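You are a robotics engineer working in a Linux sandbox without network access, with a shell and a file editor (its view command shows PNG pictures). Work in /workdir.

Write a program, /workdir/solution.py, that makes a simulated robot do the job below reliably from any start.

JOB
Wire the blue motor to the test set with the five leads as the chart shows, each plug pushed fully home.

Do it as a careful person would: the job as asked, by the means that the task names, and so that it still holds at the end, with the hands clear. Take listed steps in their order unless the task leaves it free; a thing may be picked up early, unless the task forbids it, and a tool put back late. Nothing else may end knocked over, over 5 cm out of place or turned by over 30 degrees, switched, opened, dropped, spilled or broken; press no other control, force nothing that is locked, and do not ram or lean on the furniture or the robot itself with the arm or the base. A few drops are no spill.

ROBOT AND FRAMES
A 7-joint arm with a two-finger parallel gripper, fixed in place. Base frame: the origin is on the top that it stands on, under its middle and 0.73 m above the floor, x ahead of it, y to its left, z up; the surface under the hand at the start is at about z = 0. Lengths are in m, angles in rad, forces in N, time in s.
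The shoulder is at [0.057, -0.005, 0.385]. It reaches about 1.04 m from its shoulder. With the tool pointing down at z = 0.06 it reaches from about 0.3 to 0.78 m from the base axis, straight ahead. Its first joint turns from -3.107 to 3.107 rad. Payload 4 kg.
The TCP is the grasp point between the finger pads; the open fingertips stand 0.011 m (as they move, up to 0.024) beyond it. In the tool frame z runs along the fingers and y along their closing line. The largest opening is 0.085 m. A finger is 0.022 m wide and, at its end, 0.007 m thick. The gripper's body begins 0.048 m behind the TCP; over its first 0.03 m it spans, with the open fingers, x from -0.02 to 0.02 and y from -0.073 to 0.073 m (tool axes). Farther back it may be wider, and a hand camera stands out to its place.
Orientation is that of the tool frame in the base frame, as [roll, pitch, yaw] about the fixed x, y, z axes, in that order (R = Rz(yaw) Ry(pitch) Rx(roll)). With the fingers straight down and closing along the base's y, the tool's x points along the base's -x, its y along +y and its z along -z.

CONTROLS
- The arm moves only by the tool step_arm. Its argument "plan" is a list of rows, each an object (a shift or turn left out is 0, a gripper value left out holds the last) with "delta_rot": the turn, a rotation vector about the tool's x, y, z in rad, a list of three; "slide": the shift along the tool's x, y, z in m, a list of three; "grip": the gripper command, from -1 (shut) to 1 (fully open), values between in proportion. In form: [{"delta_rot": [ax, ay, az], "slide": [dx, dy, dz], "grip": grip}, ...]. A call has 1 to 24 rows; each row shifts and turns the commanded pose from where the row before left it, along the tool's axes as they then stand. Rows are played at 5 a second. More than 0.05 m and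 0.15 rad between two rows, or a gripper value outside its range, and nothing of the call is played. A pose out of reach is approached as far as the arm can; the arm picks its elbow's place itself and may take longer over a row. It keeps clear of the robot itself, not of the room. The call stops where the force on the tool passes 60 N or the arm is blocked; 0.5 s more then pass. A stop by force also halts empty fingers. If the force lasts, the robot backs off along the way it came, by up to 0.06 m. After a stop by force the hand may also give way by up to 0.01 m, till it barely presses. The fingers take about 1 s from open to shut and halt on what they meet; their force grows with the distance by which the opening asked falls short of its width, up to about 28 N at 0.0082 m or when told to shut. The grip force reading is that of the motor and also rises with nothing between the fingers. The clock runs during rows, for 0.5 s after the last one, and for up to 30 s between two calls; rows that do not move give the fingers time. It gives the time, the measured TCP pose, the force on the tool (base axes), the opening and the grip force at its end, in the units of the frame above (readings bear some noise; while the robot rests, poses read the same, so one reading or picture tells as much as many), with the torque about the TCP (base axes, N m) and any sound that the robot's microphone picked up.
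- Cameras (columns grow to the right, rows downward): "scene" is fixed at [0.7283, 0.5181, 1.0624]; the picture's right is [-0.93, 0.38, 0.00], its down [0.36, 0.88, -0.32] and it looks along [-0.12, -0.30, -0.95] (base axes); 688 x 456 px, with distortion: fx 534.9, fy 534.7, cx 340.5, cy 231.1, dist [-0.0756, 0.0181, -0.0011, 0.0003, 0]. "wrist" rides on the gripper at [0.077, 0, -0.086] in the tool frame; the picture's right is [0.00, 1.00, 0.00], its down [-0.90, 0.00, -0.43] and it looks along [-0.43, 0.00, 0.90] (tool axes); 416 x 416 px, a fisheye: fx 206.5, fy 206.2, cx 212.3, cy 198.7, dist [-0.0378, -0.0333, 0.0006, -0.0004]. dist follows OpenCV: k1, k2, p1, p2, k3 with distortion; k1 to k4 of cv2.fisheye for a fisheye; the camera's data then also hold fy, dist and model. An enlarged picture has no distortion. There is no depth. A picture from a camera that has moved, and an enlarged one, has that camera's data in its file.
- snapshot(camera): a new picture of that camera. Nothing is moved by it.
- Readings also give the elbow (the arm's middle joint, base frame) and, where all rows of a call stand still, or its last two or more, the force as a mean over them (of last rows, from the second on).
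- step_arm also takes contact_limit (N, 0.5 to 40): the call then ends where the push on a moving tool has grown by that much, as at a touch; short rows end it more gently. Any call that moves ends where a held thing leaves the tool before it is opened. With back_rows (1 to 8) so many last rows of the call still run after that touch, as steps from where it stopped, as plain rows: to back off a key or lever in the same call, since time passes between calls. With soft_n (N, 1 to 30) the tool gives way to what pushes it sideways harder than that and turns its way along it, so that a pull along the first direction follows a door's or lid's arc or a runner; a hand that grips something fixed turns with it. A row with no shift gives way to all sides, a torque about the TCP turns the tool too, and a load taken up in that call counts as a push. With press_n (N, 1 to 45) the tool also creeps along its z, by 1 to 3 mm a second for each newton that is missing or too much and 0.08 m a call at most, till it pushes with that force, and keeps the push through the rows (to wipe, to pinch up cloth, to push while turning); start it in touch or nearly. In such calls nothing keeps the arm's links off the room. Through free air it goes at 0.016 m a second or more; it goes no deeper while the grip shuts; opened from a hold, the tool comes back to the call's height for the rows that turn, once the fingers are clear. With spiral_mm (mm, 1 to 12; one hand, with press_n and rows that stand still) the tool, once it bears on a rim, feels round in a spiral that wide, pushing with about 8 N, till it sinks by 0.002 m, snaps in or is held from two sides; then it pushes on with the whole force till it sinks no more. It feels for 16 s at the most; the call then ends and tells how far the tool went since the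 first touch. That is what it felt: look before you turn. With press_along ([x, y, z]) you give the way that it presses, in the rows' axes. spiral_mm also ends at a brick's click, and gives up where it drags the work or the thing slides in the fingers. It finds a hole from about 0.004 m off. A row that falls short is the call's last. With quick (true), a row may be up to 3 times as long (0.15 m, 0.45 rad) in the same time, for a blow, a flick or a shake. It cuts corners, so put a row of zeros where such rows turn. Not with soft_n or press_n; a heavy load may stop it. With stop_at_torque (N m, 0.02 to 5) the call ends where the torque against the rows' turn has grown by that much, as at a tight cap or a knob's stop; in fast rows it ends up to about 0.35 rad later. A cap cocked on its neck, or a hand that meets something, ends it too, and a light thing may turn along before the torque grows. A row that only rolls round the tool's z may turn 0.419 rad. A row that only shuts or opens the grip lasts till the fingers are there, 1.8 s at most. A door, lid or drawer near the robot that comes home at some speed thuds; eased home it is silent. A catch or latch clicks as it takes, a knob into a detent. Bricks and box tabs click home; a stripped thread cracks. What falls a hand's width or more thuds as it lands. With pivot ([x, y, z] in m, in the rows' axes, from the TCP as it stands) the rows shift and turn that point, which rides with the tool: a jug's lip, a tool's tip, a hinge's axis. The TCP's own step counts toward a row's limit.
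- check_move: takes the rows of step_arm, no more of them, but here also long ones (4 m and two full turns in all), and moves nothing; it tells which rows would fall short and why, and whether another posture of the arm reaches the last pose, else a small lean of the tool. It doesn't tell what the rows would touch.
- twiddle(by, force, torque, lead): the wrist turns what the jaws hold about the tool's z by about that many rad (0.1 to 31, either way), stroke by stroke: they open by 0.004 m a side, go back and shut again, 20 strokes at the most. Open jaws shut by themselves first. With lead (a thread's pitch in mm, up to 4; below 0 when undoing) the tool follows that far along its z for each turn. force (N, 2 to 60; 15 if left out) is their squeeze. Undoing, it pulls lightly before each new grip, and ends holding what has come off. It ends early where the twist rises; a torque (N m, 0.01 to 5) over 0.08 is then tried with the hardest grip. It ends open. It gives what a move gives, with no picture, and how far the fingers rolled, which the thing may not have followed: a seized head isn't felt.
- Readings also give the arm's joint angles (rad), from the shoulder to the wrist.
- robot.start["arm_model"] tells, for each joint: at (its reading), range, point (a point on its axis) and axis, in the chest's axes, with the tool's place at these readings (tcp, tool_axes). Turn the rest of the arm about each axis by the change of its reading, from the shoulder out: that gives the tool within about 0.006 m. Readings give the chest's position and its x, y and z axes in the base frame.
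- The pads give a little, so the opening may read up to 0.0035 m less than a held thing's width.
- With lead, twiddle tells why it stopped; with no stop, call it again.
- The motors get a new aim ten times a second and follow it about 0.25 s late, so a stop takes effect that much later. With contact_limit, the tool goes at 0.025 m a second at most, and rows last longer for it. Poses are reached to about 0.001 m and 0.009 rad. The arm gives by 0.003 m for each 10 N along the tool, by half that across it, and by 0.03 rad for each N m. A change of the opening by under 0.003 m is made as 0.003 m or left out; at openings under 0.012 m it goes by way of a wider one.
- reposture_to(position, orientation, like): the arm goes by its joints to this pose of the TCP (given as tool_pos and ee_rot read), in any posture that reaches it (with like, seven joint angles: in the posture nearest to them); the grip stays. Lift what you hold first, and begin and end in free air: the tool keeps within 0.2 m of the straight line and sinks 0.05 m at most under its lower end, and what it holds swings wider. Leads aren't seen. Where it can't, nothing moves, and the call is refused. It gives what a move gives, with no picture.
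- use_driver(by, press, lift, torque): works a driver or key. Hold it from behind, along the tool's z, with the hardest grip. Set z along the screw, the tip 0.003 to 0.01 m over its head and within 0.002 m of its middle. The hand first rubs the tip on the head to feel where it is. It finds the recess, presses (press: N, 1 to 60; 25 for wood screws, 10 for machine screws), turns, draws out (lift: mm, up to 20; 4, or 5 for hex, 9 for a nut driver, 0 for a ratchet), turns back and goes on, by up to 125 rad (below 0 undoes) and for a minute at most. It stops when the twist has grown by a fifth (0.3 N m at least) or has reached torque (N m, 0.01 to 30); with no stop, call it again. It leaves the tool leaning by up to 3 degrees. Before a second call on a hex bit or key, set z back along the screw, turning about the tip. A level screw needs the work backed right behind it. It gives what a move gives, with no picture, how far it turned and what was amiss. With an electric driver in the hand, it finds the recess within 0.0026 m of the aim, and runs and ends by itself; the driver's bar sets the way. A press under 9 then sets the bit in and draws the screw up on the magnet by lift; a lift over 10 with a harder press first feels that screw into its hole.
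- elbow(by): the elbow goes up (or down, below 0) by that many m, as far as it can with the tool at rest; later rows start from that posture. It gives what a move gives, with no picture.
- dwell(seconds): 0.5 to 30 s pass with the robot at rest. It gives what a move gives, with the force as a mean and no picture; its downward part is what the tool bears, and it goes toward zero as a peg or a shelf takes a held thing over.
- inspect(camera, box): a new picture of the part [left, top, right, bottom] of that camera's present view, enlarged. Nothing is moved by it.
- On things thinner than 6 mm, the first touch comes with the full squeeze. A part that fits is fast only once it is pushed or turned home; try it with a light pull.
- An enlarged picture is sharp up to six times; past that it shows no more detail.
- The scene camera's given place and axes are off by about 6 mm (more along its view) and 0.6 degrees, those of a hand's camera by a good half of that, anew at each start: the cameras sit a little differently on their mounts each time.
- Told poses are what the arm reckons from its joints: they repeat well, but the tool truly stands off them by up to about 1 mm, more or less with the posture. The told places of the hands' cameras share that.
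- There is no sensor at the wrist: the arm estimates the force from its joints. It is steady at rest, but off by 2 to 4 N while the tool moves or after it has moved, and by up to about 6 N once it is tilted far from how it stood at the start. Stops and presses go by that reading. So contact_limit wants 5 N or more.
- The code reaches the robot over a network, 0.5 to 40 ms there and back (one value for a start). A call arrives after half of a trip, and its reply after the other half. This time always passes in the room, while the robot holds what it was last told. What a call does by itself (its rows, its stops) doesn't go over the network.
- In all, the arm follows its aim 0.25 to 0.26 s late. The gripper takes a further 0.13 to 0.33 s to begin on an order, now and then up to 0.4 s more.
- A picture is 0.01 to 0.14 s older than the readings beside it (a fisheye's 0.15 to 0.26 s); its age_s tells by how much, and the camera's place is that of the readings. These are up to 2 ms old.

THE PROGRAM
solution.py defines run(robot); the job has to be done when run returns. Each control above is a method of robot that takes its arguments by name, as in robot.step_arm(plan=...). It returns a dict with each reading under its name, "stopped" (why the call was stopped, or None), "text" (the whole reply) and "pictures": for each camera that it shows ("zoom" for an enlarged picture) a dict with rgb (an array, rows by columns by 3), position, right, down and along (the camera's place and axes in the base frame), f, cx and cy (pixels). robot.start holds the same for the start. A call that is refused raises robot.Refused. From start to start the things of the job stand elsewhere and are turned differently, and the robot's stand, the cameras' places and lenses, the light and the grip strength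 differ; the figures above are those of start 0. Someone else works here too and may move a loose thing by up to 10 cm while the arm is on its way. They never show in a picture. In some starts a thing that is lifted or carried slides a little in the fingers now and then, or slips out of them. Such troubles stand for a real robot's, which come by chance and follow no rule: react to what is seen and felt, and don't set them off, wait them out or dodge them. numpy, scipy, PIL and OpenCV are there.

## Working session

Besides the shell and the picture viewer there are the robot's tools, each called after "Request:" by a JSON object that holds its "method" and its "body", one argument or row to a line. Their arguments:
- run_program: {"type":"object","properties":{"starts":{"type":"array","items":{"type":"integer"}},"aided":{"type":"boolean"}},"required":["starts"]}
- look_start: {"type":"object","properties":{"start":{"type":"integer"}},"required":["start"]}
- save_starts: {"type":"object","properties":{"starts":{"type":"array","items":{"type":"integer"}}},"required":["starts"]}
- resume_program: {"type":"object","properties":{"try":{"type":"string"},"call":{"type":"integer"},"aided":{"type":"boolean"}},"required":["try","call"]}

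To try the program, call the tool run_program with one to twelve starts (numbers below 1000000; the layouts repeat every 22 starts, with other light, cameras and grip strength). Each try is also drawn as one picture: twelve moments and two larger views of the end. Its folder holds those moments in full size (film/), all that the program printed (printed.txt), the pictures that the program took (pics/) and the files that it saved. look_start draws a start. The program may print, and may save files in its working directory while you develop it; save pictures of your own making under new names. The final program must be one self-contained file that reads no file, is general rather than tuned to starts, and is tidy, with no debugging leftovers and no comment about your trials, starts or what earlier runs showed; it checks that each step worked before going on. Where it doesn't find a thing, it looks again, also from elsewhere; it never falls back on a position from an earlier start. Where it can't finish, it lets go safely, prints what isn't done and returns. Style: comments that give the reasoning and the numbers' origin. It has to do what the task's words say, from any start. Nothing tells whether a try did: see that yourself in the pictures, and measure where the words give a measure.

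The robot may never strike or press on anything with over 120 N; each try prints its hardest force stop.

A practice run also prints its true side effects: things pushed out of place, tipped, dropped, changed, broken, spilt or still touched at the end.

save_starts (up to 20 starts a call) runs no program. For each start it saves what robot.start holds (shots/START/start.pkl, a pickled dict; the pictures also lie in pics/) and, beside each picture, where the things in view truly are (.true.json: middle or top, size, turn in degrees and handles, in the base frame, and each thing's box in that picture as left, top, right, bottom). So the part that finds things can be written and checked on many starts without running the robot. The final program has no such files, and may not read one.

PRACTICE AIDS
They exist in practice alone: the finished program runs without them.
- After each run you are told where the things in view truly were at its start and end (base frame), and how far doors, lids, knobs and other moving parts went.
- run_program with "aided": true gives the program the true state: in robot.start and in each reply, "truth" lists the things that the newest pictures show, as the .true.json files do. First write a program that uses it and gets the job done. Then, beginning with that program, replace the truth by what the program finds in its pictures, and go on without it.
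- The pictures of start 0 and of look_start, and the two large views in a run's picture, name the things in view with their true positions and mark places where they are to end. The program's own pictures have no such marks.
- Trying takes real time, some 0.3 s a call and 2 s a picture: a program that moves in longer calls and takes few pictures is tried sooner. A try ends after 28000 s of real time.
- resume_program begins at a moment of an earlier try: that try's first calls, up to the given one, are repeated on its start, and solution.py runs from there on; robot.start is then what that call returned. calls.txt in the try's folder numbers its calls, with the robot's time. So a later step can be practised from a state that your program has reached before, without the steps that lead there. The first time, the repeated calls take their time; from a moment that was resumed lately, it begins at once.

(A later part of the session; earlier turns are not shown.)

```bash
cd /workdir && wc -l src/*.py && cat src/a_base.py
```

```text
   462 src/a_base.py
   215 src/b_see.py
   254 src/c_plugs.py
   255 src/d_job.py
   592 src/e_job.py
   133 src/f_job.py
  1911 total
"""Wire the blue motor to the test set with the five leads.

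The plugs lie flat but go in upright.  Each is therefore gripped with the hand
leaning back over its cable; a quarter turn later the plug hangs pin down, with
the hand leaning behind the sockets and the cable falling away to the front.
Everything is found with the wrist camera, whose mount is first measured on the
socket rings.  Poses are 4 x 4 matrices; lengths are in m, angles in rad.
"""
import contextlib
import functools
import itertools

import cv2
import numpy as np
from scipy.optimize import least_squares
from scipy.spatial.transform import Rotation

rad = np.radians
UP = np.array([0.0, 0.0, 1.0])

# The chart: lead colour -> (test set socket, motor socket).  The order suits the motor:
# the hand leans over its back row and toward the test set, so the front row (U2, Z1)
# comes first, and each row is filled from the shaft's side.
CHART = {"black": ("N1", "U2"), "yellow": ("CAP", "Z1"), "green": ("PE", "E"),
         "blue": ("N2", "Z2"), "red": ("L", "U1")}

# Device frames sit in the middle of the socket panel: u (x) along the socket rows,
# v (y) toward the front, z up.  Sizes were measured in enlarged pictures.
MOTOR_SOCKETS = {"U1": (0.038, -0.018), "Z2": (0.0, -0.018), "E": (-0.038, -0.018),
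                 "Z1": (0.019, 0.018), "U2": (-0.019, 0.018)}
SET_SOCKETS = {"L": (0.08, 0.037), "N1": (0.04, 0.037), "CAP": (0.0, 0.037),
               "N2": (-0.04, 0.037), "PE": (-0.08, 0.037)}
MOTOR_HEIGHT, SET_HEIGHT = 0.138, 0.070
RING_RADIUS = 0.0085

# A plug's frame sits on the front face of its eight-sided body, z along the pin.
PLUG_RADIUS, BODY, TAPER, PIN = 0.0065, 0.0296, 0.01, 0.017
CABLE_LENGTH, CABLE_RADIUS = 0.58, 0.002

# Tool frame: the camera is on its +x side.  Nearly shut, the pads end 0.024 m
# beyond the TCP; they are 0.022 m wide and 0.007 m thick there.
TIP_Z, PAD_HALF, PAD_THICK = 0.024, 0.011, 0.007
CAMERA_AT = np.array([0.077, 0.0, -0.086])
FULL_GAP = 0.085
# Angle between tool and pin.  At 42 degrees the hand clears the table by 0.04 m at
# the pick-up, and the camera clears the panel by as much at the socket.
SLANT = rad(42)


class Trouble(Exception):
    """A step didn't work; the caller looks again and makes a new attempt."""


class OutOfReach(Trouble):
    """A plug is hidden or hemmed in, so the same attempt would only fail again."""


# ---------------------------------------------------------------- geometry

def turn(vector):
    return Rotation.from_rotvec(vector).as_matrix()


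def rotvec(matrix):
    return Rotation.from_matrix(matrix).as_rotvec()


def frame(position=(0, 0, 0), rotation=np.eye(3)):
    pose = np.eye(4)
    pose[:3, :3], pose[:3, 3] = rotation, position
    return pose


def flat_frame(x, y, z, yaw):
    return frame((x, y, z), turn(UP * yaw))


def nudge(change):
    """The small motion given by three shifts and a rotation vector."""
    return frame(change[:3], turn(change[3:]))


def inverse(pose):
    return frame(-pose[:3, :3].T @ pose[:3, 3], pose[:3, :3].T)


def apply(pose, points):
    return np.asarray(points, float) @ pose[:3, :3].T + pose[:3, 3]


def shifted(pose, shift):
    return frame(pose[:3, 3] + shift, pose[:3, :3])


def raised_to(pose, z):
    return shifted(pose, UP * max(0.0, z - pose[2, 3]))


def blend(a, b, part):
    between = turn(part * rotvec(a[:3, :3].T @ b[:3, :3]))
    return frame(a[:3, 3] + part * (b[:3, 3] - a[:3, 3]), a[:3, :3] @ between)


def apart(a, b):
    """Distance and angle between two poses."""
    return np.linalg.norm(b[:3, 3] - a[:3, 3]), np.linalg.norm(rotvec(a[:3, :3].T @ b[:3, :3]))


def in_steps(start, way, step=0.04, angle=0.13):
    """The poses after `start` on straight lines through `way`."""
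    poses = []
    for a, b in zip([start] + list(way), way):
        distance, swing = apart(a, b)
        count = int(max(1, np.ceil(distance / step), np.ceil(swing / angle)))
        poses += [blend(a, b, (i + 1) / count) for i in range(count)]
    return poses


def bearing(vector):
    return np.arctan2(vector[1], vector[0])


def wrap(angle):
    return (angle + np.pi) % (2 * np.pi) - np.pi


def hand_rotation(side, tilt):
    """Fingers down with the camera toward the bearing `side`, then tilted that way."""
    return turn(UP * side) @ np.diag([1.0, -1.0, -1.0]) @ turn([0, tilt, 0])


def lying_plug(x, y, yaw, z=PLUG_RADIUS):
    """A plug flat on the bench, with its x up and its pin toward the bearing `yaw`."""
    return frame((x, y, z), hand_rotation(yaw, np.pi / 2))


# ---------------------------------------------------------------- what the hand can hit

@functools.lru_cache(maxsize=None)
def hand_points(gap):
    """Points on the hand's outline, 0.01 m apart or less, in the tool frame."""
    inner = gap / 2
    # Blocks as (x from, x to, y from, y to, z from, z to), mirrored in y; taken from
    # side and front views of the hand.
    blocks = [(-PAD_HALF, PAD_HALF, inner, inner + PAD_THICK, 0.014, TIP_Z),
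              (-PAD_HALF, PAD_HALF, inner, inner + 0.013, -0.015, 0.014),
              (-0.015, 0.015, inner, inner + 0.034, -0.030, -0.015),
              (-0.015, 0.015, inner, 0.050 + inner / 2, -0.048, -0.030),
              (-0.016, 0.016, 0.0, 0.065 + inner / 5, -0.085, -0.048),
              (-0.021, 0.021, 0.0, 0.043, -0.103, -0.060),
              (-0.055, -0.032, 0.0, 0.022, -0.127, -0.084),     # box opposite the camera
              (0.063, 0.099, 0.0, 0.014, -0.120, -0.084),       # camera
              (0.035, 0.079, 0.0, 0.047, -0.167, -0.139)]       # vision module
    points = []
    for block in blocks:
        axes = [np.linspace(a, b, int(np.ceil((b - a) / 0.01)) + 1)
                for a, b in zip(block[::2], block[1::2])]
        grid = np.array(list(itertools.product(*axes)))
        on_face = np.isclose(grid, block[::2]) | np.isclose(grid, block[1::2])
        points += [grid[on_face.sum(1) >= 2] * (1, side, 1) for side in (1, -1)]
    around = np.linspace(0, 2 * np.pi, 16, endpoint=False)
    points += [np.c_[0.039 * np.cos(around), 0.039 * np.sin(around), np.full(16, z)]
               for z in np.arange(-0.103, -0.26, -0.015)]
    return np.vstack(points)


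class Box:
    def __init__(self, pose, low, high):
        low, high = np.array(low, float), np.array(high, float)
        self.pose = pose @ frame((low + high) / 2)
        self.half = (high - low) / 2

    def distance(self, points):
        out = np.abs((points - self.pose[:3, 3]) @ self.pose[:3, :3]) - self.half
        return np.linalg.norm(np.maximum(out, 0), axis=-1) + np.minimum(out.max(-1), 0)

    def corners(self):
        return apply(self.pose, self.half * list(itertools.product((-1, 1), repeat=3)))


def finger_boxes(pose, gap):
    """Boxes that hold all that the camera sees of the hand; opening draws the tips back."""
    tip = TIP_Z + 0.002 - 0.013 * (gap / FULL_GAP) ** 2
    blocks = [((-0.013, gap / 2 - 0.002, -0.02), (0.013, gap / 2 + 0.015, tip)),
              ((-0.02, gap / 2 - 0.012, -0.09), (0.02, 0.08, tip - 0.036)),
              ((-0.03, 0.0, -0.12), (0.03, 0.08, -0.045))]
    return [Box(pose @ frame(rotation=turn(UP * half)), low, high) for low, high in blocks for half in (0, np.pi)]


def clearance(boxes, points):
    return np.min([box.distance(points) for box in boxes], axis=0)


def hand_clearance(boxes, poses, gap):
    """For each tool pose, the least distance from the hand to the boxes."""
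    poses = np.asarray(poses)
    points = hand_points(round(gap, 3)) @ poses[:, :3, :3].transpose(0, 2, 1) + poses[:, None, :3, 3]
    return clearance(boxes, points).min(1)


# The robot's own stand (plate and pole) is fixed in the base frame.
STAND = [Box(frame(), (-0.10, -0.135, 0.0), (0.135, 0.225, 0.105)),
         Box(frame(), (-0.085, 0.135, 0.1), (-0.025, 0.195, 1.2))]
BENCH = Box(frame(), (-2, -2, -1), (2, 2, 0))
CABLE_ZONE = Box(frame(), (-2, -2, -1), (2, 2, 0.215))     # seated cables arch up to here


class Device:
    """The motor or the test set: its pose, its sockets and which of them are wired."""

    def __init__(self, name, height, sockets, solids):
        self.name, self.height, self.sockets, self.solids = name, height, sockets, solids
        self.pose = None
        self.wired = {}
        self.may_have_moved = False

    def socket(self, name):
        return self.pose @ frame((*self.sockets[name], 0))

    def free_sockets(self):
        return [name for name in self.sockets if name not in self.wired]

    def boxes(self):
        return [Box(self.pose, low, high) for low, high in self.solids]

    def plug_boxes(self):
        """Seated plugs with their tapers; the cables above them give way."""
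        return [Box(self.socket(name), (-half, -half, 0), (half, half, top))
                for name in self.wired for half, top in ((PLUG_RADIUS, BODY), (0.004, BODY + TAPER + 0.004))]


def new_motor():
    return Device("motor", MOTOR_HEIGHT, MOTOR_SOCKETS, [
        ((-0.058, -0.045, -0.04), (0.058, 0.045, 0.0)),           # terminal box
        ((-0.085, -0.058, -0.112), (0.113, 0.058, -0.045)),       # the round body: its waist,
        ((-0.085, -0.042, -0.138), (0.113, 0.042, -0.02)),        # its top and belly
        ((-0.054, -0.062, -0.138), (0.054, 0.062, -0.128)),       # feet
        ((-0.114, -0.007, -0.086), (-0.08, 0.007, -0.071))])      # shaft


def new_test_set():
    return Device("test set", SET_HEIGHT, SET_SOCKETS, [((-0.12, -0.07, -0.07), (0.12, 0.07, 0.0))])


# ---------------------------------------------------------------- the arm

class ArmModel:
    """Kinematics for many postures at once, to foresee where straight moves lead."""

    def __init__(self, start):
        model, chest = start["arm_model"], np.array(start["chest position"])
        self.at = np.array(model["at"])
        self.low, self.high = np.array(model["range"]).T
        self.points = np.array(model["point"]) + chest
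        self.axes = np.array(model["axis"]) / np.linalg.norm(model["axis"], axis=1)[:, None]
        self.tool = frame(np.array(model["tcp"]) + chest,
                          Rotation.from_matrix(np.array(model["tool_axes"]).T).as_matrix())

    def forward(self, q):
        """Tool position and rotation, and each joint's point and axis."""
        rotation, shift = np.tile(np.eye(3), (len(q), 1, 1)), np.zeros((len(q), 3))
        points, axes = [], []
        for point, axis, angle in zip(self.points, self.axes, (q - self.at).T):
            points.append(rotation @ point + shift)
            axes.append(rotation @ axis)
            rotation = rotation @ turn(angle[:, None] * axis)
            shift = points[-1] - rotation @ point
        return (rotation @ self.tool[:3, 3] + shift, rotation @ self.tool[:3, :3],
                np.stack(points, 1), np.stack(axes, 1))

    def solve(self, q, pose, rounds):
        """Least joint motion to the pose, as the robot does it; also tells who got there."""
        for _ in range(rounds):
            position, rotation, points, axes = self.forward(q)
            # Angles count as the arc that they make at 0.3 m, the length of the hand.
            error = np.c_[pose[:3, 3] - position, 0.3 * rotvec(pose[:3, :3] @ rotation.transpose(0, 2, 1))]
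            jacobian = np.concatenate([np.cross(axes, position[:, None] - points), 0.3 * axes], 2)
            normal = jacobian.transpose(0, 2, 1) @ jacobian + 2e-4 * np.eye(6)
            step = (jacobian @ np.linalg.solve(normal, error[..., None]))[..., 0]
            step *= 0.4 / np.maximum(0.4, np.abs(step).max(1, keepdims=True))
            q = np.clip(q + step, self.low, self.high)
        return q, np.linalg.norm(error, axis=1) < 0.002

    def room(self, q, boxes):
        """Clearance of the links (0.05 m thick), and margin to the joints' ends."""
        points = self.forward(q)[2]
        # Upper arm, forearm and the first half of the wrist; the rest counts as hand.
        links = np.stack([points[:, a] + part * length * (points[:, b] - points[:, a])
                          for a, b, length in ((2, 3, 1), (3, 5, 1), (5, 6, 0.5)) for part in (0.25, 0.5, 0.75, 1)], 1)
        # A straight elbow is an end, too: the arm's reach ends there.
        margin = np.minimum(np.minimum(q - self.low, self.high - q).min(1), 0.7 * (np.abs(q[:, 3]) - 0.2))
        return clearance(boxes, links).min(1) - 0.05, margin

    def follow(self, q, poses, boxes):
        """Postures at the end of the poses, and each run's merit (-inf where it fails)."""
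        q, merit = q.copy(), np.full(len(q), np.inf)
        for pose in poses:
            alive = np.flatnonzero(merit > -np.inf)
            if not len(alive):
                break
            ahead, there = self.solve(q[alive], pose, 4)
            free, margin = self.room(ahead, boxes)
            # A leap of a joint means a singular posture, where the real arm may go another way.
            leap = np.abs(ahead - q[alive]).max(1)
            good = there & (free > 0.012) & (margin > 0.06) & (leap < 0.55)
            here = np.minimum.reduce([free / 0.08, margin / 0.35, (0.6 - leap) / 0.3, np.ones(len(alive))])
            merit[alive] = np.minimum(merit[alive], np.where(good, here, -np.inf))
            q[alive] = ahead
        return q, merit

    def postures(self, pose):
        """A spread of postures for the pose: elbow swung either way, wrist flipped or not."""
        toward = bearing(pose[:3, 3] - 0.3 * pose[:3, 2])
        seeds = np.array([(toward + 0.55 * swing, 0.8, swing, 1.5, roll, bend, spin)
                          for swing in (-1.2, -0.6, 0.0, 0.6, 1.2) for roll in (-2.2, 0.0, 2.2)
                          for bend in (-1.0, 1.0) for spin in (-2.0, 0.0, 2.0)])
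        q, there = self.solve(seeds, pose, 25)
        return q[there & (q[:, 1] > -0.3)]


class Arm:
    """The robot's controls in terms of poses."""

    def __init__(self, robot):
        self.robot = robot
        self.reading = robot.start
        self.model = ArmModel(robot.start)
        self.wall = None
        self.sounds = ""        # all that was heard since someone cleared it

    @property
    def pose(self):
        return frame(self.reading["tool_pos"], Rotation.from_euler("xyz", self.reading["ee_rot"]).as_matrix())

    @property
    def joints(self):
        return np.array([self.reading["joint angles"]])

    @property
    def gap(self):
        return self.reading["finger_gap"]

    @property
    def force(self):
        return np.array(self.reading["contact_force"])

    @staticmethod
    def rows(poses):
        steps = [inverse(a) @ b for a, b in zip(poses, poses[1:])]
        return [{"slide": step[:3, 3].tolist(), "delta_rot": rotvec(step[:3, :3]).tolist()} for step in steps]

    def play(self, rows, **options):
        """Play rows; False if the call was stopped."""
        self.reading = self.robot.step_arm(plan=rows, **options)
        self.sounds += "".join(line for line in self.reading["text"].splitlines() if line.startswith("heard"))
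        return not self.reading["stopped"]

    def wall_room(self, poses):
        """The links' least distance from the wall, from here through the poses."""
        if self.wall is None:
            return np.inf
        postures = [self.joints]
        for pose in poses:
            postures.append(self.model.solve(postures[-1], pose, 3)[0])
        return self.model.room(np.vstack(postures[1:]), [self.wall])[0].min()

    def attempt(self, way, step=0.04, angle=0.13, **options):
        """Go through the poses on straight lines; False if the arm was stopped on the way."""
        poses = in_steps(self.pose, way, step, angle)
        rows = self.rows([self.pose] + poses)
        while rows:
            # The arm picks its elbow's place itself, and the model foresees that (to 0.03 m)
            # only for some 0.2 m.  So it goes in parts, and the elbow is raised off the wall.
            count = min(24, round(0.2 / step))
            if self.wall_room(poses[:count]) < 0.0:
                with contextlib.suppress(self.robot.Refused):
                    self.reading = self.robot.elbow(by=0.15)
                if self.wall_room(poses[:count]) < min(-0.02, self.wall_room([self.pose]) - 0.002):
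                    return False
            if not self.play(rows[:count], **options):
                return False
            rows, poses = rows[count:], poses[count:]
        return True

    def move(self, way, **options):
        if not self.attempt(way, **options):
            raise Trouble(f"the arm stopped: {self.reading['stopped'] or 'its elbow is at the wall'}")
        distance, angle = apart(self.pose, way[-1])
        if distance > 0.008 or angle > 0.05:
            raise Trouble("the arm fell short")

    def settle_at(self, pose, within=0.0006):
        """Move, then take out what joint friction leaves (about 0.001 m)."""
        for _ in range(4):
            self.move([pose], step=0.02)
            if apart(self.pose, pose)[0] < within:
                break

    def reaches(self, way):
        """The robot's own verdict on a way from here; it knows its body better than the model."""
        return not self.robot.check_move(plan=self.rows([self.pose] + list(way))[:24]).get("would fall short")

    def open_to(self, gap):
        self.play([{"grip": 2 * gap / FULL_GAP - 1}])

    def rest(self, seconds=0.5):
        self.reading = self.robot.dwell(seconds=seconds)

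    def swing(self, path):
        """Go by joints through the postures, in stages too short for the robot to take another way."""
        here = self.joints[0]
        for joints, following in zip(path, [*path[1:], np.inf]):
            if np.abs(following - here).max() > 0.9:
                here = joints
                position, rotation = (part[0] for part in self.model.forward(joints[None])[:2])
                try:
                    self.reading = self.robot.reposture_to(
                        position=position.tolist(), orientation=Rotation.from_matrix(rotation).as_euler("xyz").tolist(),
                        like=joints.tolist())
                except self.robot.Refused:
                    return False
                if self.reading["stopped"]:
                    raise Trouble(f"the arm stopped: {self.reading['stopped']}")
        return True

    def swing_path(self, goal, boxes):
        """Postures from here to the goal that keep off everything, or None."""
        parts = np.linspace(0, 1, 25)[1:, None]
        # An arm that starts too near to something must still be able to leave.
        least = min(0.01, self.model.room(self.joints, boxes)[0][0] - 0.003)
        for lift in (0.0, 0.3, 0.6):        # of the shoulder, half way
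            path = self.joints + parts * (goal - self.joints) - lift * np.sin(np.pi * parts) * np.eye(7)[1]
            poses = [frame(*pose) for pose in zip(*self.model.forward(path)[:2])]
            if (self.model.room(path, boxes)[0].min() > least
                    and hand_clearance(boxes + [CABLE_ZONE], poses, self.gap).min() > 0.012):
                return path
        return None

    def best_merit(self, way, boxes):
        return self.model.follow(self.model.postures(way[0]), in_steps(way[0], way), boxes)[1].max(initial=-np.inf)

    def travel(self, way, boxes, least=0.0):
        """Go to way[0] in a posture that does all the rest with the `least` merit; False if there is none."""
        model, rest, there = self.model, in_steps(way[0], way), in_steps(self.pose, way[:1])
        straight, merit = model.follow(self.joints, there, boxes)
        if (merit[0] > 0.3 and model.follow(straight, rest, boxes)[1][0] > max(least, 0.6)
                and hand_clearance(boxes, there, self.gap).min() > 0.01 and self.reaches(way)):
            self.move(way[:1])
            if model.follow(self.joints, rest, boxes)[1][0] > max(least, 0.3):
                return True
        q = np.vstack([straight, model.postures(way[0])])
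        merit = model.follow(q, rest, boxes)[1]
        if merit.max() <= least:
            return False
        # Among equals: the elbow high, and little way to go.
        liking = merit + 0.5 * model.forward(q)[2][:, 3, 2] - 0.03 * np.abs(q - self.joints).sum(1)
        paths = (self.swing_path(q[i], boxes) for i in np.argsort(-liking)[:15] if merit[i] > least)
        for path in itertools.islice((path for path in paths if path is not None), 3):
            if self.swing(path) and self.reaches(way):
                self.move(way[:1])
                return True
        return False
```

```bash
cd /workdir && cat src/e_job.py
```

```text
# ---------------------------------------------------------------- the job

HOVER = 0.045           # height above a grip for the last look
LOOK_GAP = 0.04         # the fingers leave the plug and its surroundings in view
ROOM = 0.004            # between hand and device, twice the error of their poses
HIGH = PIN + 0.095      # height above a seat at which the pin passes over the arches of seated cables
OVER = PIN + 0.06       # height above a seat from which the rings are measured
BACK_OFF = frame((0, 0, -0.04))     # along the fingers, this takes the pads off a seated plug


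class Grip:
    """A way to take a lying plug, or a piece of its cable.

    The pads meet it `back` behind its front face, tilted by `tilt` toward the camera's
    side (the pin's, unless `flip`) and rolled by `roll` about the plug.  They open to
    `gap`, and their lowest corner comes down to `floor` above the bench.
    """

    def __init__(self, back, gap, tilt=np.pi / 2 - SLANT, roll=0.0, flip=False, floor=0.0):
        self.back, self.gap, self.tilt, self.roll, self.flip, self.floor = back, gap, tilt, roll, flip, floor

    def pose(self, plug):
        sink = (plug[2, 3] - self.floor - (self.gap / 2 + PAD_THICK) * abs(np.sin(self.roll))) / np.cos(self.roll)
        # The plug's axis cuts a chord off the pad's lowest corner; its middle is the grip point.
        slope = np.tan(max(self.tilt, 1e-3))
        ahead = (min(sink / slope, 2 * PAD_HALF) - sink * slope) / 2
        point = np.array([-PAD_HALF, 0, TIP_Z]) + turn([0, -self.tilt, 0]) @ (ahead, 0, -sink)
        rotation = turn(plug[:3, 2] * self.roll) @ hand_rotation(bearing(plug[:3, 2]) + np.pi * self.flip, self.tilt)
        return frame(apply(plug, (0, 0, -self.back)) - rotation @ point, rotation)

    def along(self):
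        """The stretch of the plug beside which the pads are lower than a cable's top."""
        reach = 0.0055 if self.tilt > 0.5 else PAD_HALF
        return -self.back + np.linspace(-reach, reach, 12)

    def lands_free(self, plug):
        """Whether the pads come down on bare bench, and shut without catching a cable."""
        across = np.arange(plug.pose[2, 3] + 0.0025, self.gap / 2 + PAD_THICK + 0.0005, 0.001)
        return plug.view.clutter(plug.pose, np.r_[across, -across], self.along(), but=plug.colour) < 0.85

    def is_crossed(self, plug):
        """Whether another cable lies across the plug just there."""
        return plug.view.clutter(plug.pose, (-0.003, 0.0, 0.003), self.along(), but=plug.colour) > 0.85


# Grips from which a plug can go straight into its socket.  Nearer than 0.018 m to the
# front the pads would meet the panel, farther than 0.024 m they would leave the body.
FINE_GRIPS = [Grip(back, gap) for gap in (0.022, 0.018) for back in (0.021, 0.024, 0.018)]
# Grips that only serve to move a plug to a bare spot, the best first.  A tilt adds reach,
# a roll leans the hand off a device, and a floor keeps the pads above cables.
TILTS = ((0, False), (20, False), (0, True), (20, True), (35, False), (10, False), (48, False), (35, True))
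BODY_GRIPS = [Grip(back, 0.018, rad(tilt), rad(roll), flip, floor)
              for rolls, floor in (((0,), 0.0), ((12, -12), 0.0), ((0,), 0.0045))
              for tilt, flip in TILTS for back in (0.015, 0.023, 0.008) for roll in rolls if tilt <= 20 or not floor]
# A hand that stands askew to the plug gets past a corner.  The plug is then 0.028 m across,
# and the pads either turn it straight or hold it by its ends.
ASKEW = rad(30)
ASKEW_GRIPS = [Grip(0.012, 0.034, rad(tilt), rad(roll)) for tilt, roll in ((0, 0), (20, 0), (12, 0), (30, 0), (0, 12), (0, -12))]
CABLE_GRIPS = [Grip(0.0, 0.013, rad(tilt), flip=flip) for tilt, flip in TILTS[:5]]


class Wiring(Cell):
    def __init__(self, robot):
        super().__init__(robot)
        self.trail = []         # while a lead is held: the poses that lead back to where it lay
        self.misses = []        # tool poses of grips that didn't work

    def has_missed(self, pose):
        return any(distance < 0.007 and angle < 0.2 for distance, angle in (apart(pose, miss) for miss in self.misses))

    def tether_allows(self, colour, points, length):
        """Whether the points are in reach of that much cable from the lead's seated plug, if it has one."""
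        tops = [apply(device.socket(name), UP * (BODY + TAPER)) for device in self.devices
                for name, wired in device.wired.items() if wired == colour]
        # The bends at both ends and round the devices take up 0.08 m.
        return np.all([np.linalg.norm(points - top, axis=-1) < length - 0.08 for top in tops], axis=0)

    def is_overhung(self, points):
        """Whether wired leads hang over the points.  They would close over a hand there, and hook it as it rose."""
        u, v, _ = self.on_bench(points).T
        motor, test_set = (self.on_bench(device.pose[:3, 3]) for device in self.devices)
        return (bool(set(self.motor.wired.values()) & set(self.test_set.wired.values()))
                & (u > motor[0] - 0.03) & (u < test_set[0] + 0.03) & (v < max(motor[1], test_set[1]) + 0.15))

    def neighbours_clear(self, grip, plug):
        """The least distance from the hand, in the grip's pose, to other loose plugs."""
        boxes = [box for other in self.loose if np.linalg.norm(other.middle - plug[:3, 3]) < 0.15
                 for box in other.boxes()]
        return hand_clearance(boxes, [grip.pose(plug)], grip.gap).min() if boxes else 1.0

    def descent(self, grip, plug):
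        """The way down to a grip and the hand's least distance to the devices on it."""
        pose = grip.pose(plug)
        way = [aloft(pose), shifted(pose, UP * HOVER), pose]
        boxes = self.obstacles()
        return way, min(hand_clearance(boxes, in_steps(way[0], way[1:2]), LOOK_GAP).min(),
                        hand_clearance(boxes, in_steps(way[1], way[2:], step=0.015), grip.gap).min())

    def is_feasible(self, grip, piece, least=ROOM):
        way, room = self.descent(grip, piece.pose)
        return room > least and self.arm.best_merit(way, self.obstacles() + [BENCH]) > 0

    def seats(self, device, socket, held):
        """The plug's poses at home, with the tool's, in which the hand clears seated plugs.

        The hand always leans back: at the front or sides its camera would hook a cable.
        """
        for lean in rad([-90, -75, -105, -60, -120, -45]):
            home = device.socket(socket) @ frame(rotation=hand_rotation(lean, 0))
            seat = home @ inverse(held)
            way = in_steps(shifted(seat, UP * OVER), [seat, seat @ BACK_OFF], step=0.01)
            if hand_clearance(self.obstacles() + [BENCH], way, 0.02).min() > 0.001:
                yield lean, seat

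    def sweep(self, device, seat):
        """Poses with the pin just clear of the panel, from behind the socket to before it.

        Seated cables arch over their neighbours, and would get pinched under a plug that
        came straight down.  Coming from behind, the plug pushes them away to the front.
        """
        poses = [shifted(seat, UP * (PIN + 0.0015) + device.pose[:3, 1] * v) for v in (-0.025, -0.018, -0.01, 0, 0.009)]
        free = np.minimum(*(hand_clearance(self.obstacles(), [shifted(pose, UP * z) for pose in poses], 0.013)
                            for z in (0.0, OVER - PIN)))
        return [pose for pose, room in zip(poses, free) if room > 0.003] or poses[3:4]

    def run_in(self, device, seat):
        """The way to above a seat; the plug comes in from the front, trailing its cable."""
        front, behind = shifted(seat, UP * HIGH + device.pose[:3, 1] * 0.09), self.sweep(device, seat)[0]
        return [front, raised_to(behind, front[2, 3]), raised_to(behind, seat[2, 3] + OVER)]

    def carries(self, start, device, seat, held):
        """Ways from a grip to above a seat."""
        lift, (front, *rest) = shifted(start, UP * 0.03), self.run_in(device, seat)
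        for swing, rise in ((0.5, 0.6), (0.2, 0.85), (0.0, 0.85), (0.2, 1.2)):
            middle = frame(blend(lift, front, 0.6)[:3, 3], blend(lift, front, swing)[:3, :3])
            middle[2, 3] = lift[2, 3] + rise * (front[2, 3] - lift[2, 3])
            way = [lift, middle, front, *rest]
            poses = in_steps(lift, way[1:], step=0.02)
            tips = np.array([apply(pose @ held, (0, 0, PIN)) for pose in poses])
            if min(hand_clearance(self.obstacles(), poses, 0.013).min(), clearance(self.obstacles(), tips).min()) > 0.003:
                yield way

    def routes(self, grip, plug, device, socket):
        """Whole ways from a grip to the socket, each with the hand's lean there and the carry."""
        start = grip.pose(plug)
        held = inverse(start) @ plug
        for lean, seat in self.seats(device, socket, held):
            for carry in itertools.islice(self.carries(start, device, seat, held), 2):
                yield [start] + carry + [self.sweep(device, seat)[0], seat, seat @ BACK_OFF], lean, carry

    def approach(self, lead_in, routes):
        """Go to the start of `lead_in` in a posture that does for it and one of the routes; returns that, or None."""
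        for least in (0.55, 0.3, 0.0):
            for route in routes:
                if self.arm.travel(lead_in + route[0], self.obstacles() + [BENCH], least):
                    return route
        return None

    def take(self, plug, device, socket):
        """Take a plug where it lies, if it can go straight to its socket from there.

        Returns its pose in the hand, the hand's lean at the socket and the carry, or None.
        """
        def suits(grip):
            # A neighbour that is brushed by a millimetre just rolls aside.
            return (grip.lands_free(plug) and not grip.is_crossed(plug) and not self.has_missed(grip.pose(plug.pose))
                    and self.neighbours_clear(grip, plug.pose) > -0.001 and self.descent(grip, plug.pose)[1] > 0.005)

        grip = next(filter(suits, FINE_GRIPS), None)
        route = grip and self.approach(self.descent(grip, plug.pose)[0], list(self.routes(grip, plug.pose, device, socket)))
        if not route:
            self.debug("noroute" if grip else "nogrip", [(int(g.lands_free(plug)), int(g.is_crossed(plug)), round(1000 * self.neighbours_clear(g, plug.pose)), round(1000 * self.descent(g, plug.pose)[1])) for g in FINE_GRIPS[3:4]])
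            return None
        return self.pick_up(self.look_again(plug, grip), grip), *route[1:]

    def look_again(self, plug, grip):
        """From above the plug: go down till the camera is close, and return the plug's exact pose."""
        self.arm.open_to(LOOK_GAP)
        self.arm.move([shifted(grip.pose(plug.pose), UP * HOVER)])
        self.arm.rest()
        view = self.close_view(plug)
        pose = fit_outline(view.picture, plug.pose)
        if not view.shows_body(plug.colour, pose):
            raise Trouble(f"the {plug.colour} plug is not where it was")
        return pose

    def shut_on(self, piece, grip):
        """From just above a plug or a piece of cable: go down and shut.  Returns its pose in the hand."""
        arm, pose = self.arm, grip.pose(piece)
        # A touch on the bench fixes the plug's depth in the pads better than the told pose does.
        arm.attempt([shifted(pose, -UP * (0.0 if grip.floor else 0.004))], step=0.004, contact_limit=7)
        if arm.pose[2, 3] - pose[2, 3] > 0.0028:
            raise Trouble("the fingers landed on something")
        arm.open_to(0)
        self.trail = [arm.pose]
        if not -0.002 < arm.gap - 2 * piece[2, 3] < (0.017 if grip in ASKEW_GRIPS else 0.002):
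            raise Trouble("the fingers didn't get the lead alone")
        return inverse(pose) @ piece

    def pick_up(self, piece, grip):
        arm, pose = self.arm, grip.pose(piece)
        self.misses.append(pose)
        arm.open_to(grip.gap)
        arm.move([shifted(pose, UP * 0.03)])
        arm.settle_at(shifted(pose, UP * 0.016))
        held = self.shut_on(piece, grip)
        self.misses.pop()
        return held

    def carry(self, way):
        self.trail += way
        self.arm.move(way, step=0.025, angle=0.1)

    def lower(self, pose):
        self.arm.attempt([shifted(pose, UP * 0.001)], step=0.005, contact_limit=7)

    def let_go(self):
        self.arm.open_to(min(self.arm.gap + 0.009, FULL_GAP))
        self.trail = []
        self.arm.attempt([shifted(self.arm.pose, UP * 0.03)], step=0.015)

    def bare_spots(self, plug, device, socket):
        """Poses near the plug from which it could go straight to its socket, the best first."""
        way_out = bearing(self.bench[:3, 0]) + (np.pi if device is self.motor else 0)
        shifts = np.arange(-0.2, 0.201, 0.01)
        trials = np.array(list(itertools.product(shifts, shifts, rad([0, 15, -15, 30, -30]))))
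        fronts = apply(flat_frame(*plug.pose[:3, 3], way_out), trials * (1, 1, 0))
        pins = np.c_[np.cos(way_out + trials[:, 2]), np.sin(way_out + trials[:, 2]), np.zeros(len(trials))]
        # The pads need 0.02 m to each side of the body, the pin and the tail half as much.
        along, need = np.array([(0.012, 0.01), (-0.008, 0.017), (-0.02, 0.021), (-0.032, 0.019), (-0.05, 0.008)]).T
        points = fronts[:, None] + along[:, None] * pins[:, None]
        spare = (self.overview.bare_radius(points, plug.colour) - need).min(1)
        inland = -self.on_bench(points)[..., 1].max(1)
        # Sideways is best: forward drags the cable, and back lays it in loops.  But a plug that is
        # turned springs back unless the bend behind it is drawn out.  Every grip reaches from 0.33 to 0.76 m.
        ahead = trials[:, 0] - 0.08 * np.clip(abs(wrap(plug.yaw - way_out)) - rad(25), 0, 1)
        radius = np.linalg.norm(fronts, axis=1)
        merit = (np.minimum(spare, 0.012) - 0.08 * np.hypot(1.2 * ahead, trials[:, 1]) - 0.008 * np.abs(trials[:, 2])
                 + 0.15 * np.minimum(inland, 0.09) - 0.05 * np.abs(radius - np.clip(radius, 0.33, 0.76)))
        # A lead that is loose at both ends may slide off the bench if its slack bulges over the edge.
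        is_fast = any(plug.colour in each.wired.values() for each in self.devices)
        slack = 0.2 if is_fast else -self.on_bench(plug.middle)[1] - 0.02
        allowed = ((spare > -0.003) & (inland > 0.045) & (trials[:, 0] > -slack) & ~self.is_overhung(fronts)
                   & self.tether_allows(plug.colour, points[:, -1], CABLE_LENGTH)
                   & (np.hypot(*trials[:, :2].T) + 0.05 * np.abs(trials[:, 2]) > 0.015))
        grip, judged = FINE_GRIPS[0], []
        for i in np.flatnonzero(allowed)[np.argsort(-merit[allowed])]:
            spot = lying_plug(*fronts[i, :2], way_out + trials[i, 2])
            if (all(np.linalg.norm(fronts[i] - other) > 0.035 for other in judged)
                    and hand_clearance(self.obstacles(), [grip.pose(spot)], grip.gap).min() > 0.015):
                judged.append(fronts[i])
                if any(self.arm.best_merit(way, self.obstacles() + [BENCH]) > 0.25
< truncated lines 255-336 >
...)[0], self.way_aside(grip, piece, back, spot)
            if not way:
                continue
            route = None if piece is not plug or grip.flip else self.approach(
                down + way + self.pivot(grip, spot), list(self.routes(FINE_GRIPS[0], spot, device, socket))[:3])
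            if route or self.arm.travel(down + way, self.obstacles() + [BENCH]):
                self.debug("rough", vars(grip), self.on_bench([plug.pose[:3, 3], piece.pose[:3, 3], spot[:3, 3]])[:, :2].round(2).tolist())
                self.pick_up(self.look_again(plug, grip) if piece is plug else piece.pose, grip)
                self.carry(way[:-1])
                self.lower(way[-1])
                if route:
                    self.trail = [way[-1]]
                    return self.regrip(grip, spot), *route[1:]
                self.let_go()
                return None
        raise OutOfReach(f"there is no way to get at the {plug.colour} plug")

    def rakes(self, plug):
        """Ways on which the shut fingers come down behind a plug and draw it into the open."""
        body = apply(plug.pose, (0, 0, -0.02)) * (1, 1, 0)
        towards = bearing(self.bench[:3, 1]) + rad(np.arange(0, 360, 20))
        outs = np.c_[np.cos(towards), np.sin(towards), np.zeros(len(towards))]
        gain = clearance(self.obstacles(), body + 0.035 * outs) - clearance(self.obstacles(), body)
        corners = np.array([(x, y, TIP_Z) for x in (-PAD_HALF, PAD_HALF) for y in (-PAD_THICK, PAD_THICK)])
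        for slant, i, lean, side, behind in itertools.product(
                rad([0, 25, -25, 40, -40]), np.argsort(-gain)[:5], rad([0, 15, 30]), (np.pi, 0), (0.01, 0.013, 0.017)):
            # The hand shows its narrow side to what is in the way; a lean clears that, a slant adds reach.
            rotation = turn(outs[i] * slant) @ turn(np.cross(UP, outs[i]) * lean) @ hand_rotation(towards[i] + side, 0)
            tips = corners @ rotation.T
            lead = tips @ (0.1 * outs[i] - UP)
            corner = tips[lead > lead.max() - 0.001].mean(0)        # the lowest of the leading edge
            start = frame(body - behind * outs[i] - corner, rotation)
            way = [aloft(start), shifted(start, UP * 0.02), start, shifted(start, outs[i] * (behind + 0.035))]
            if (gain[i] > 0.015 and hand_clearance(plug.boxes(), in_steps(way[1], way[2:3], step=0.004), 0.0).min() > 0.0015
                    and hand_clearance(self.obstacles(), in_steps(way[0], way, step=0.015), 0.0).min() > 0.003):
                yield way

    def rake(self, plug):
        """Draw out a plug that lies too near to something for any grip; False if it doesn't, or can't be."""
        if any(self.is_feasible(grip, piece) for grip, piece, _ in self.body_holds(plug) if not grip.floor):
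            return False
        arm = self.arm
        for way in self.rakes(plug):
            if not self.has_missed(way[2]) and arm.travel(way, self.obstacles() + [BENCH]):
                self.misses.append(way[2])
                arm.open_to(0)
                arm.move(way[1:2])
                arm.settle_at(way[1])
                arm.attempt([shifted(way[2], -UP * 0.003)], step=0.004, contact_limit=7)
                height = arm.pose[2, 3] - way[2][2, 3]
                self.debug("rake", round(height, 4), self.on_bench(plug.middle)[:2].round(2).tolist())
                # It clears the bench by 0.001 m; if it has landed on the lead, it bears on that by as much.
                lift = UP * (height + (0.001 if height < 0.003 else -0.001))
                arm.attempt([shifted(pose, lift) for pose in way[2:]], step=0.005, contact_limit=15)
                return True
        return False

    def held_pose(self, meant):
        """The plug's pose in the hand as the camera sees it now, and how well that fits."""
        plug = self.arm.pose @ meant
        picture = self.enlarge(apply(plug, plug_patch((-0.012, 0.012), (-BODY - 0.014, PIN + 0.008))))
        plug, fit = fit_held(picture, plug)
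        return inverse(self.arm.pose) @ plug, fit

    def remeasure(self, device, socket):
        """Correct the device's pose by its free rings, seen in the posture in which the plug goes in."""
        free = sorted(device.free_sockets(),
                      key=lambda name: np.linalg.norm(np.subtract(device.sockets[name], device.sockets[socket])))[:3]
        picture, rings = self.read_rings(device, 0.005, free)
        if not rings and len(free) < 3:     # cables may hide the last ones; the pin will tell
            self.debug("norings")
            return
        slack = np.array([0.003, 0.003, 0.0005, 0.001, 0.001, 0.005])
        pose, misfit = fit_panel(picture, device, rings, slack) if rings else (None, np.inf)
        if misfit > 0.0004:
            device.may_have_moved = True
            raise Trouble(f"the sockets of the {device.name} are not where they were")
        self.debug("rings", list(rings), device.socket(socket), pose @ frame((*device.sockets[socket], 0)))
        device.pose = pose

    def enter(self, device, seat):
        """Put the pin into the hole, and tell whether it went in; `seat` is the tool's pose with the plug home."""
        arm, sweep = self.arm, self.sweep(device, seat)
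        if not arm.attempt([shifted(sweep[0], UP * 0.004)], step=0.005, contact_limit=15):
            return False
        arm.attempt([sweep[0], sweep[-1]], step=0.005, contact_limit=8)
        # The hole takes a pin from 0.0015 m off, and the camera is least sure along its view, which
        # runs along v.  The pin hops from place to place, since dragging it would swing the plug.
        for u, v in ((0, 0), (0, 0.002), (0, -0.002), (0.0018, 0), (-0.0018, 0), (0, 0.004), (0, -0.004)):
            over = shifted(seat, device.pose[:3, :3] @ (u, v, PIN + 0.002))
            arm.settle_at(over)
            # The pin slides in for 0.009 m against 6 N at most, so more force means it is on the rim.
            arm.attempt([shifted(over, -UP * 0.01)], step=0.002, contact_limit=10)
            depth = PIN + seat[2, 3] - arm.pose[2, 3]
            self.debug("hop", round(depth * 1000, 1))
            if depth > 0.003:
                return True
            arm.attempt([raised_to(arm.pose, over[2, 3])], step=0.004)
        return False

    def push_home(self):
        """Push the entered plug till its catch snaps, and tell whether it did."""
        arm, start = self.arm, self.arm.pose
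        # The catch takes about 18 N, and the outstretched arm gives by up to 0.015 m under 30 N.
        arm.attempt([shifted(start, -UP * 0.032)], step=0.002, contact_limit=28)
        self.debug("push", "snap" in arm.sounds, round((arm.pose[2, 3] - start[2, 3]) * 1000, 1))
        # In giving, the arm also presses sideways, which can wedge the pin.  Small circles free it.
        for radius, force in ((0.001, 25), (0.0018, 28), (0.0012, 33)):
            if "snap" in arm.sounds or arm.pose[2, 3] < start[2, 3] - 0.014:
                break
            circle = [shifted(arm.pose, radius * np.array([np.cos(part), np.sin(part), 0])) for part in rad(np.arange(0, 360, 45))]
            arm.play(arm.rows([arm.pose] + circle + [arm.pose]), press_n=force, press_along=(start[:3, :3].T @ -UP).tolist())
            self.debug("circle", "snap" in arm.sounds, round((arm.pose[2, 3] - start[2, 3]) * 1000, 1), arm.force.tolist())
        return "snap" in arm.sounds

    def draw_out(self, seat):
        """Draw the pin straight out; never so hard that the device, of 50 N, comes along."""
        arm = self.arm
        arm.attempt([shifted(arm.pose, UP * 0.002)], step=0.002)
        drawn = arm.attempt([raised_to(arm.pose, seat[2, 3] + PIN + 0.012)], step=0.003, contact_limit=30)
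        self.debug("drawn", drawn, arm.force.tolist(), arm.gap)
        return drawn and arm.gap > 0.011

    def leave_in(self, colour, device, socket):
        self.arm.open_to(0.022)
        self.trail, device.wired[socket] = [], colour
        self.arm.attempt([self.arm.pose @ BACK_OFF], step=0.02)

    def wire(self, colour, device, socket, meant, lean, carry):
        """Take the plug in the hand to its socket and push it home; `meant` is its pose in the hand."""
        arm = self.arm
        self.carry(carry)
        for _ in range(3):
            arm.rest()
            self.remeasure(device, socket)
            held, fit = self.held_pose(meant)
            self.debug("over", round(np.degrees(rotvec((inverse(meant) @ held)[:3, :3])[1]), 1), round(fit, 1), meant, held)
            # The hand makes up for the plug's swing, so that the pin goes in upright.
            seat = device.socket(socket) @ frame(rotation=hand_rotation(lean, 0)) @ inverse(held)
            # A plug with all its rims in sight fits by 4 or more.
            if fit < 2.5 or apart(meant, held)[1] > rad(15) or hand_clearance(self.obstacles(), [seat], 0.013).min() < -0.001:
                raise Trouble("the plug has slid in the fingers")
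            arm.sounds = ""
            has_snapped = self.enter(device, seat) and self.push_home()
            if has_snapped or not self.draw_out(seat):
                self.leave_in(colour, device, socket)
                if not has_snapped:     # either its catch holds it after all, or it has slipped out of the fingers
                    self.check_sockets(device)
                return
            arm.move([raised_to(arm.pose, carry[-1][2, 3]), carry[-1]], step=0.02)
        device.may_have_moved = True
        raise Trouble("the plug doesn't go home")

    def hauls(self, device, socket):
        """Ways to unplug a lead, lift it and lay it along the front of the bench, toward the other device.

        Each is the way to the grip, the way up, the way down, and what wire() needs to put the plug back.
        """
        outward = 1 if device is self.test_set else -1
        along, u = bearing(self.bench[:3, 0]), self.on_bench(device.pose[:3, 3])[0]
        for height, span, beyond, twist in itertools.product((0.58, 0.52), (0.61, 0.53), (0.1, 0.03, -0.04), rad([90, 60, 30])):
            # The loose plug touches down 0.09 m from the edge, clear of the wired leads.
            foot = apply(self.bench, (u + outward * beyond, -0.09, 0))
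            spot = lying_plug(*(foot - outward * span * self.bench[:3, 0])[:2], along + np.pi * (outward > 0))
            end = FINE_GRIPS[0].pose(spot)
            held = inverse(end) @ spot
            top = frame(foot + UP * height, hand_rotation(along - np.pi / 2 - outward * twist, 0)) @ inverse(held)
            down = [shifted(end, UP * 0.08 - spot[:3, 2] * 0.1), shifted(end, UP * 0.015 - spot[:3, 2] * 0.01), end]
            if hand_clearance(self.obstacles(), in_steps(top, down), 0.022).min() > 0.01:
                for lean, seat in self.seats(device, socket, held):
                    run_in = self.run_in(device, seat)
                    yield ([aloft(seat @ BACK_OFF), seat @ BACK_OFF, seat], [shifted(seat, UP * HIGH), run_in[0], top],
                           down, (held, lean, run_in))

    def lay_afresh(self, colour, device, socket):
        """Bring a lead's loose plug into the open by lifting the lead from its seated end till it dangles."""
        arm = self.arm
        self.rise()
        del device.wired[socket]
        hauls = [(sum(haul[:3], []), haul) for haul in self.hauls(device, socket)]
        haul = self.approach([], hauls)
        device.wired[socket] = colour
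        if not haul:
            raise Trouble(f"the {colour} lead can't be laid afresh")
        (_, before, seat), up, down, way_back = haul[1]
        arm.open_to(0.022)
        arm.move([before])
        arm.attempt([seat], step=0.005, contact_limit=12)
        arm.open_to(0)
        if abs(arm.gap - 2 * PLUG_RADIUS) > 0.002 or not self.draw_out(seat):
            self.leave_in(colour, device, socket)
            raise Trouble(f"the {colour} plug doesn't come out")
        del device.wired[socket]
        self.trail = down[::-1]
        # A free lead weighs under 1 N; the limit is set by the force reading's drift.
        if not arm.attempt(up, step=0.005, angle=0.02, contact_limit=14) and arm.gap > 0.011:
            self.wire(colour, device, socket, *way_back)
            raise Trouble(f"the {colour} lead is caught")
        arm.move(down[:-1], step=0.02, angle=0.08)
        self.lower(down[-1])
        self.let_go()

    def recover(self):
        """Take a lead that is still held back to where it lay, and free the hand."""
        arm = self.arm
        if self.trail and arm.gap > 0.002:
            trail = self.trail[:1] + in_steps(self.trail[0], self.trail[1:], step=0.01)
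            nearest = int(np.argmin([apart(arm.pose, pose)[0] for pose in trail]))
            if nearest < 2 or arm.attempt(trail[nearest - 1:0:-1], step=0.005, angle=0.03, contact_limit=18):
                self.lower(trail[0])
            self.let_go()
        self.trail = []
        self.rise()

    def connect(self, colour, device, socket):
        """One attempt to get a plug of that colour into the socket, or at least nearer to that."""
        if device.may_have_moved:
            self.find_again(device)
        plug = self.find_plug(colour, device)
        if self.is_overhung(plug.middle):
            raise OutOfReach(f"the {colour} plug lies under the wired leads")
        taken = self.take(plug, device, socket)
        if not taken and not self.rake(plug):
            taken = self.take_aside(plug, device, socket)
        if taken:
            self.wire(colour, device, socket, *taken)

    def trouble_in(self, step, *arguments):
        """Do a step.  If it goes wrong, free the hand and return the trouble; otherwise None."""
        try:
            step(*arguments)
        except Trouble as trouble:
            self.debug("TROUBLE", trouble)
            self.recover()
            return trouble
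        return None

    def wire_lead(self, colour):
        # The test set comes first, as its lower panel takes up too little cable to drag the other plug.
        ends, failures = list(zip((self.test_set, self.motor), CHART[colour])), 0
        for _ in range(18):
            open_ends = [(device, socket) for device, socket in ends if socket not in device.wired]
            if not open_ends:
                return
            self.debug("=====", colour, open_ends[0][0].name)
            trouble = self.trouble_in(self.connect, colour, *open_ends[0])
            failures = 0 if open_ends[0][1] in open_ends[0][0].wired else failures + 1
            if isinstance(trouble, OutOfReach) or failures >= 7:
                failures = 0
                if len(open_ends) == 1:
                    self.debug("afresh")
                    self.trouble_in(self.lay_afresh, colour, *next(end for end in ends if end not in open_ends))
                # Either way the other end has the next turn.
                ends = open_ends[::-1] if len(open_ends) == 2 else ends

    def debug(self, *a):
        pass
```

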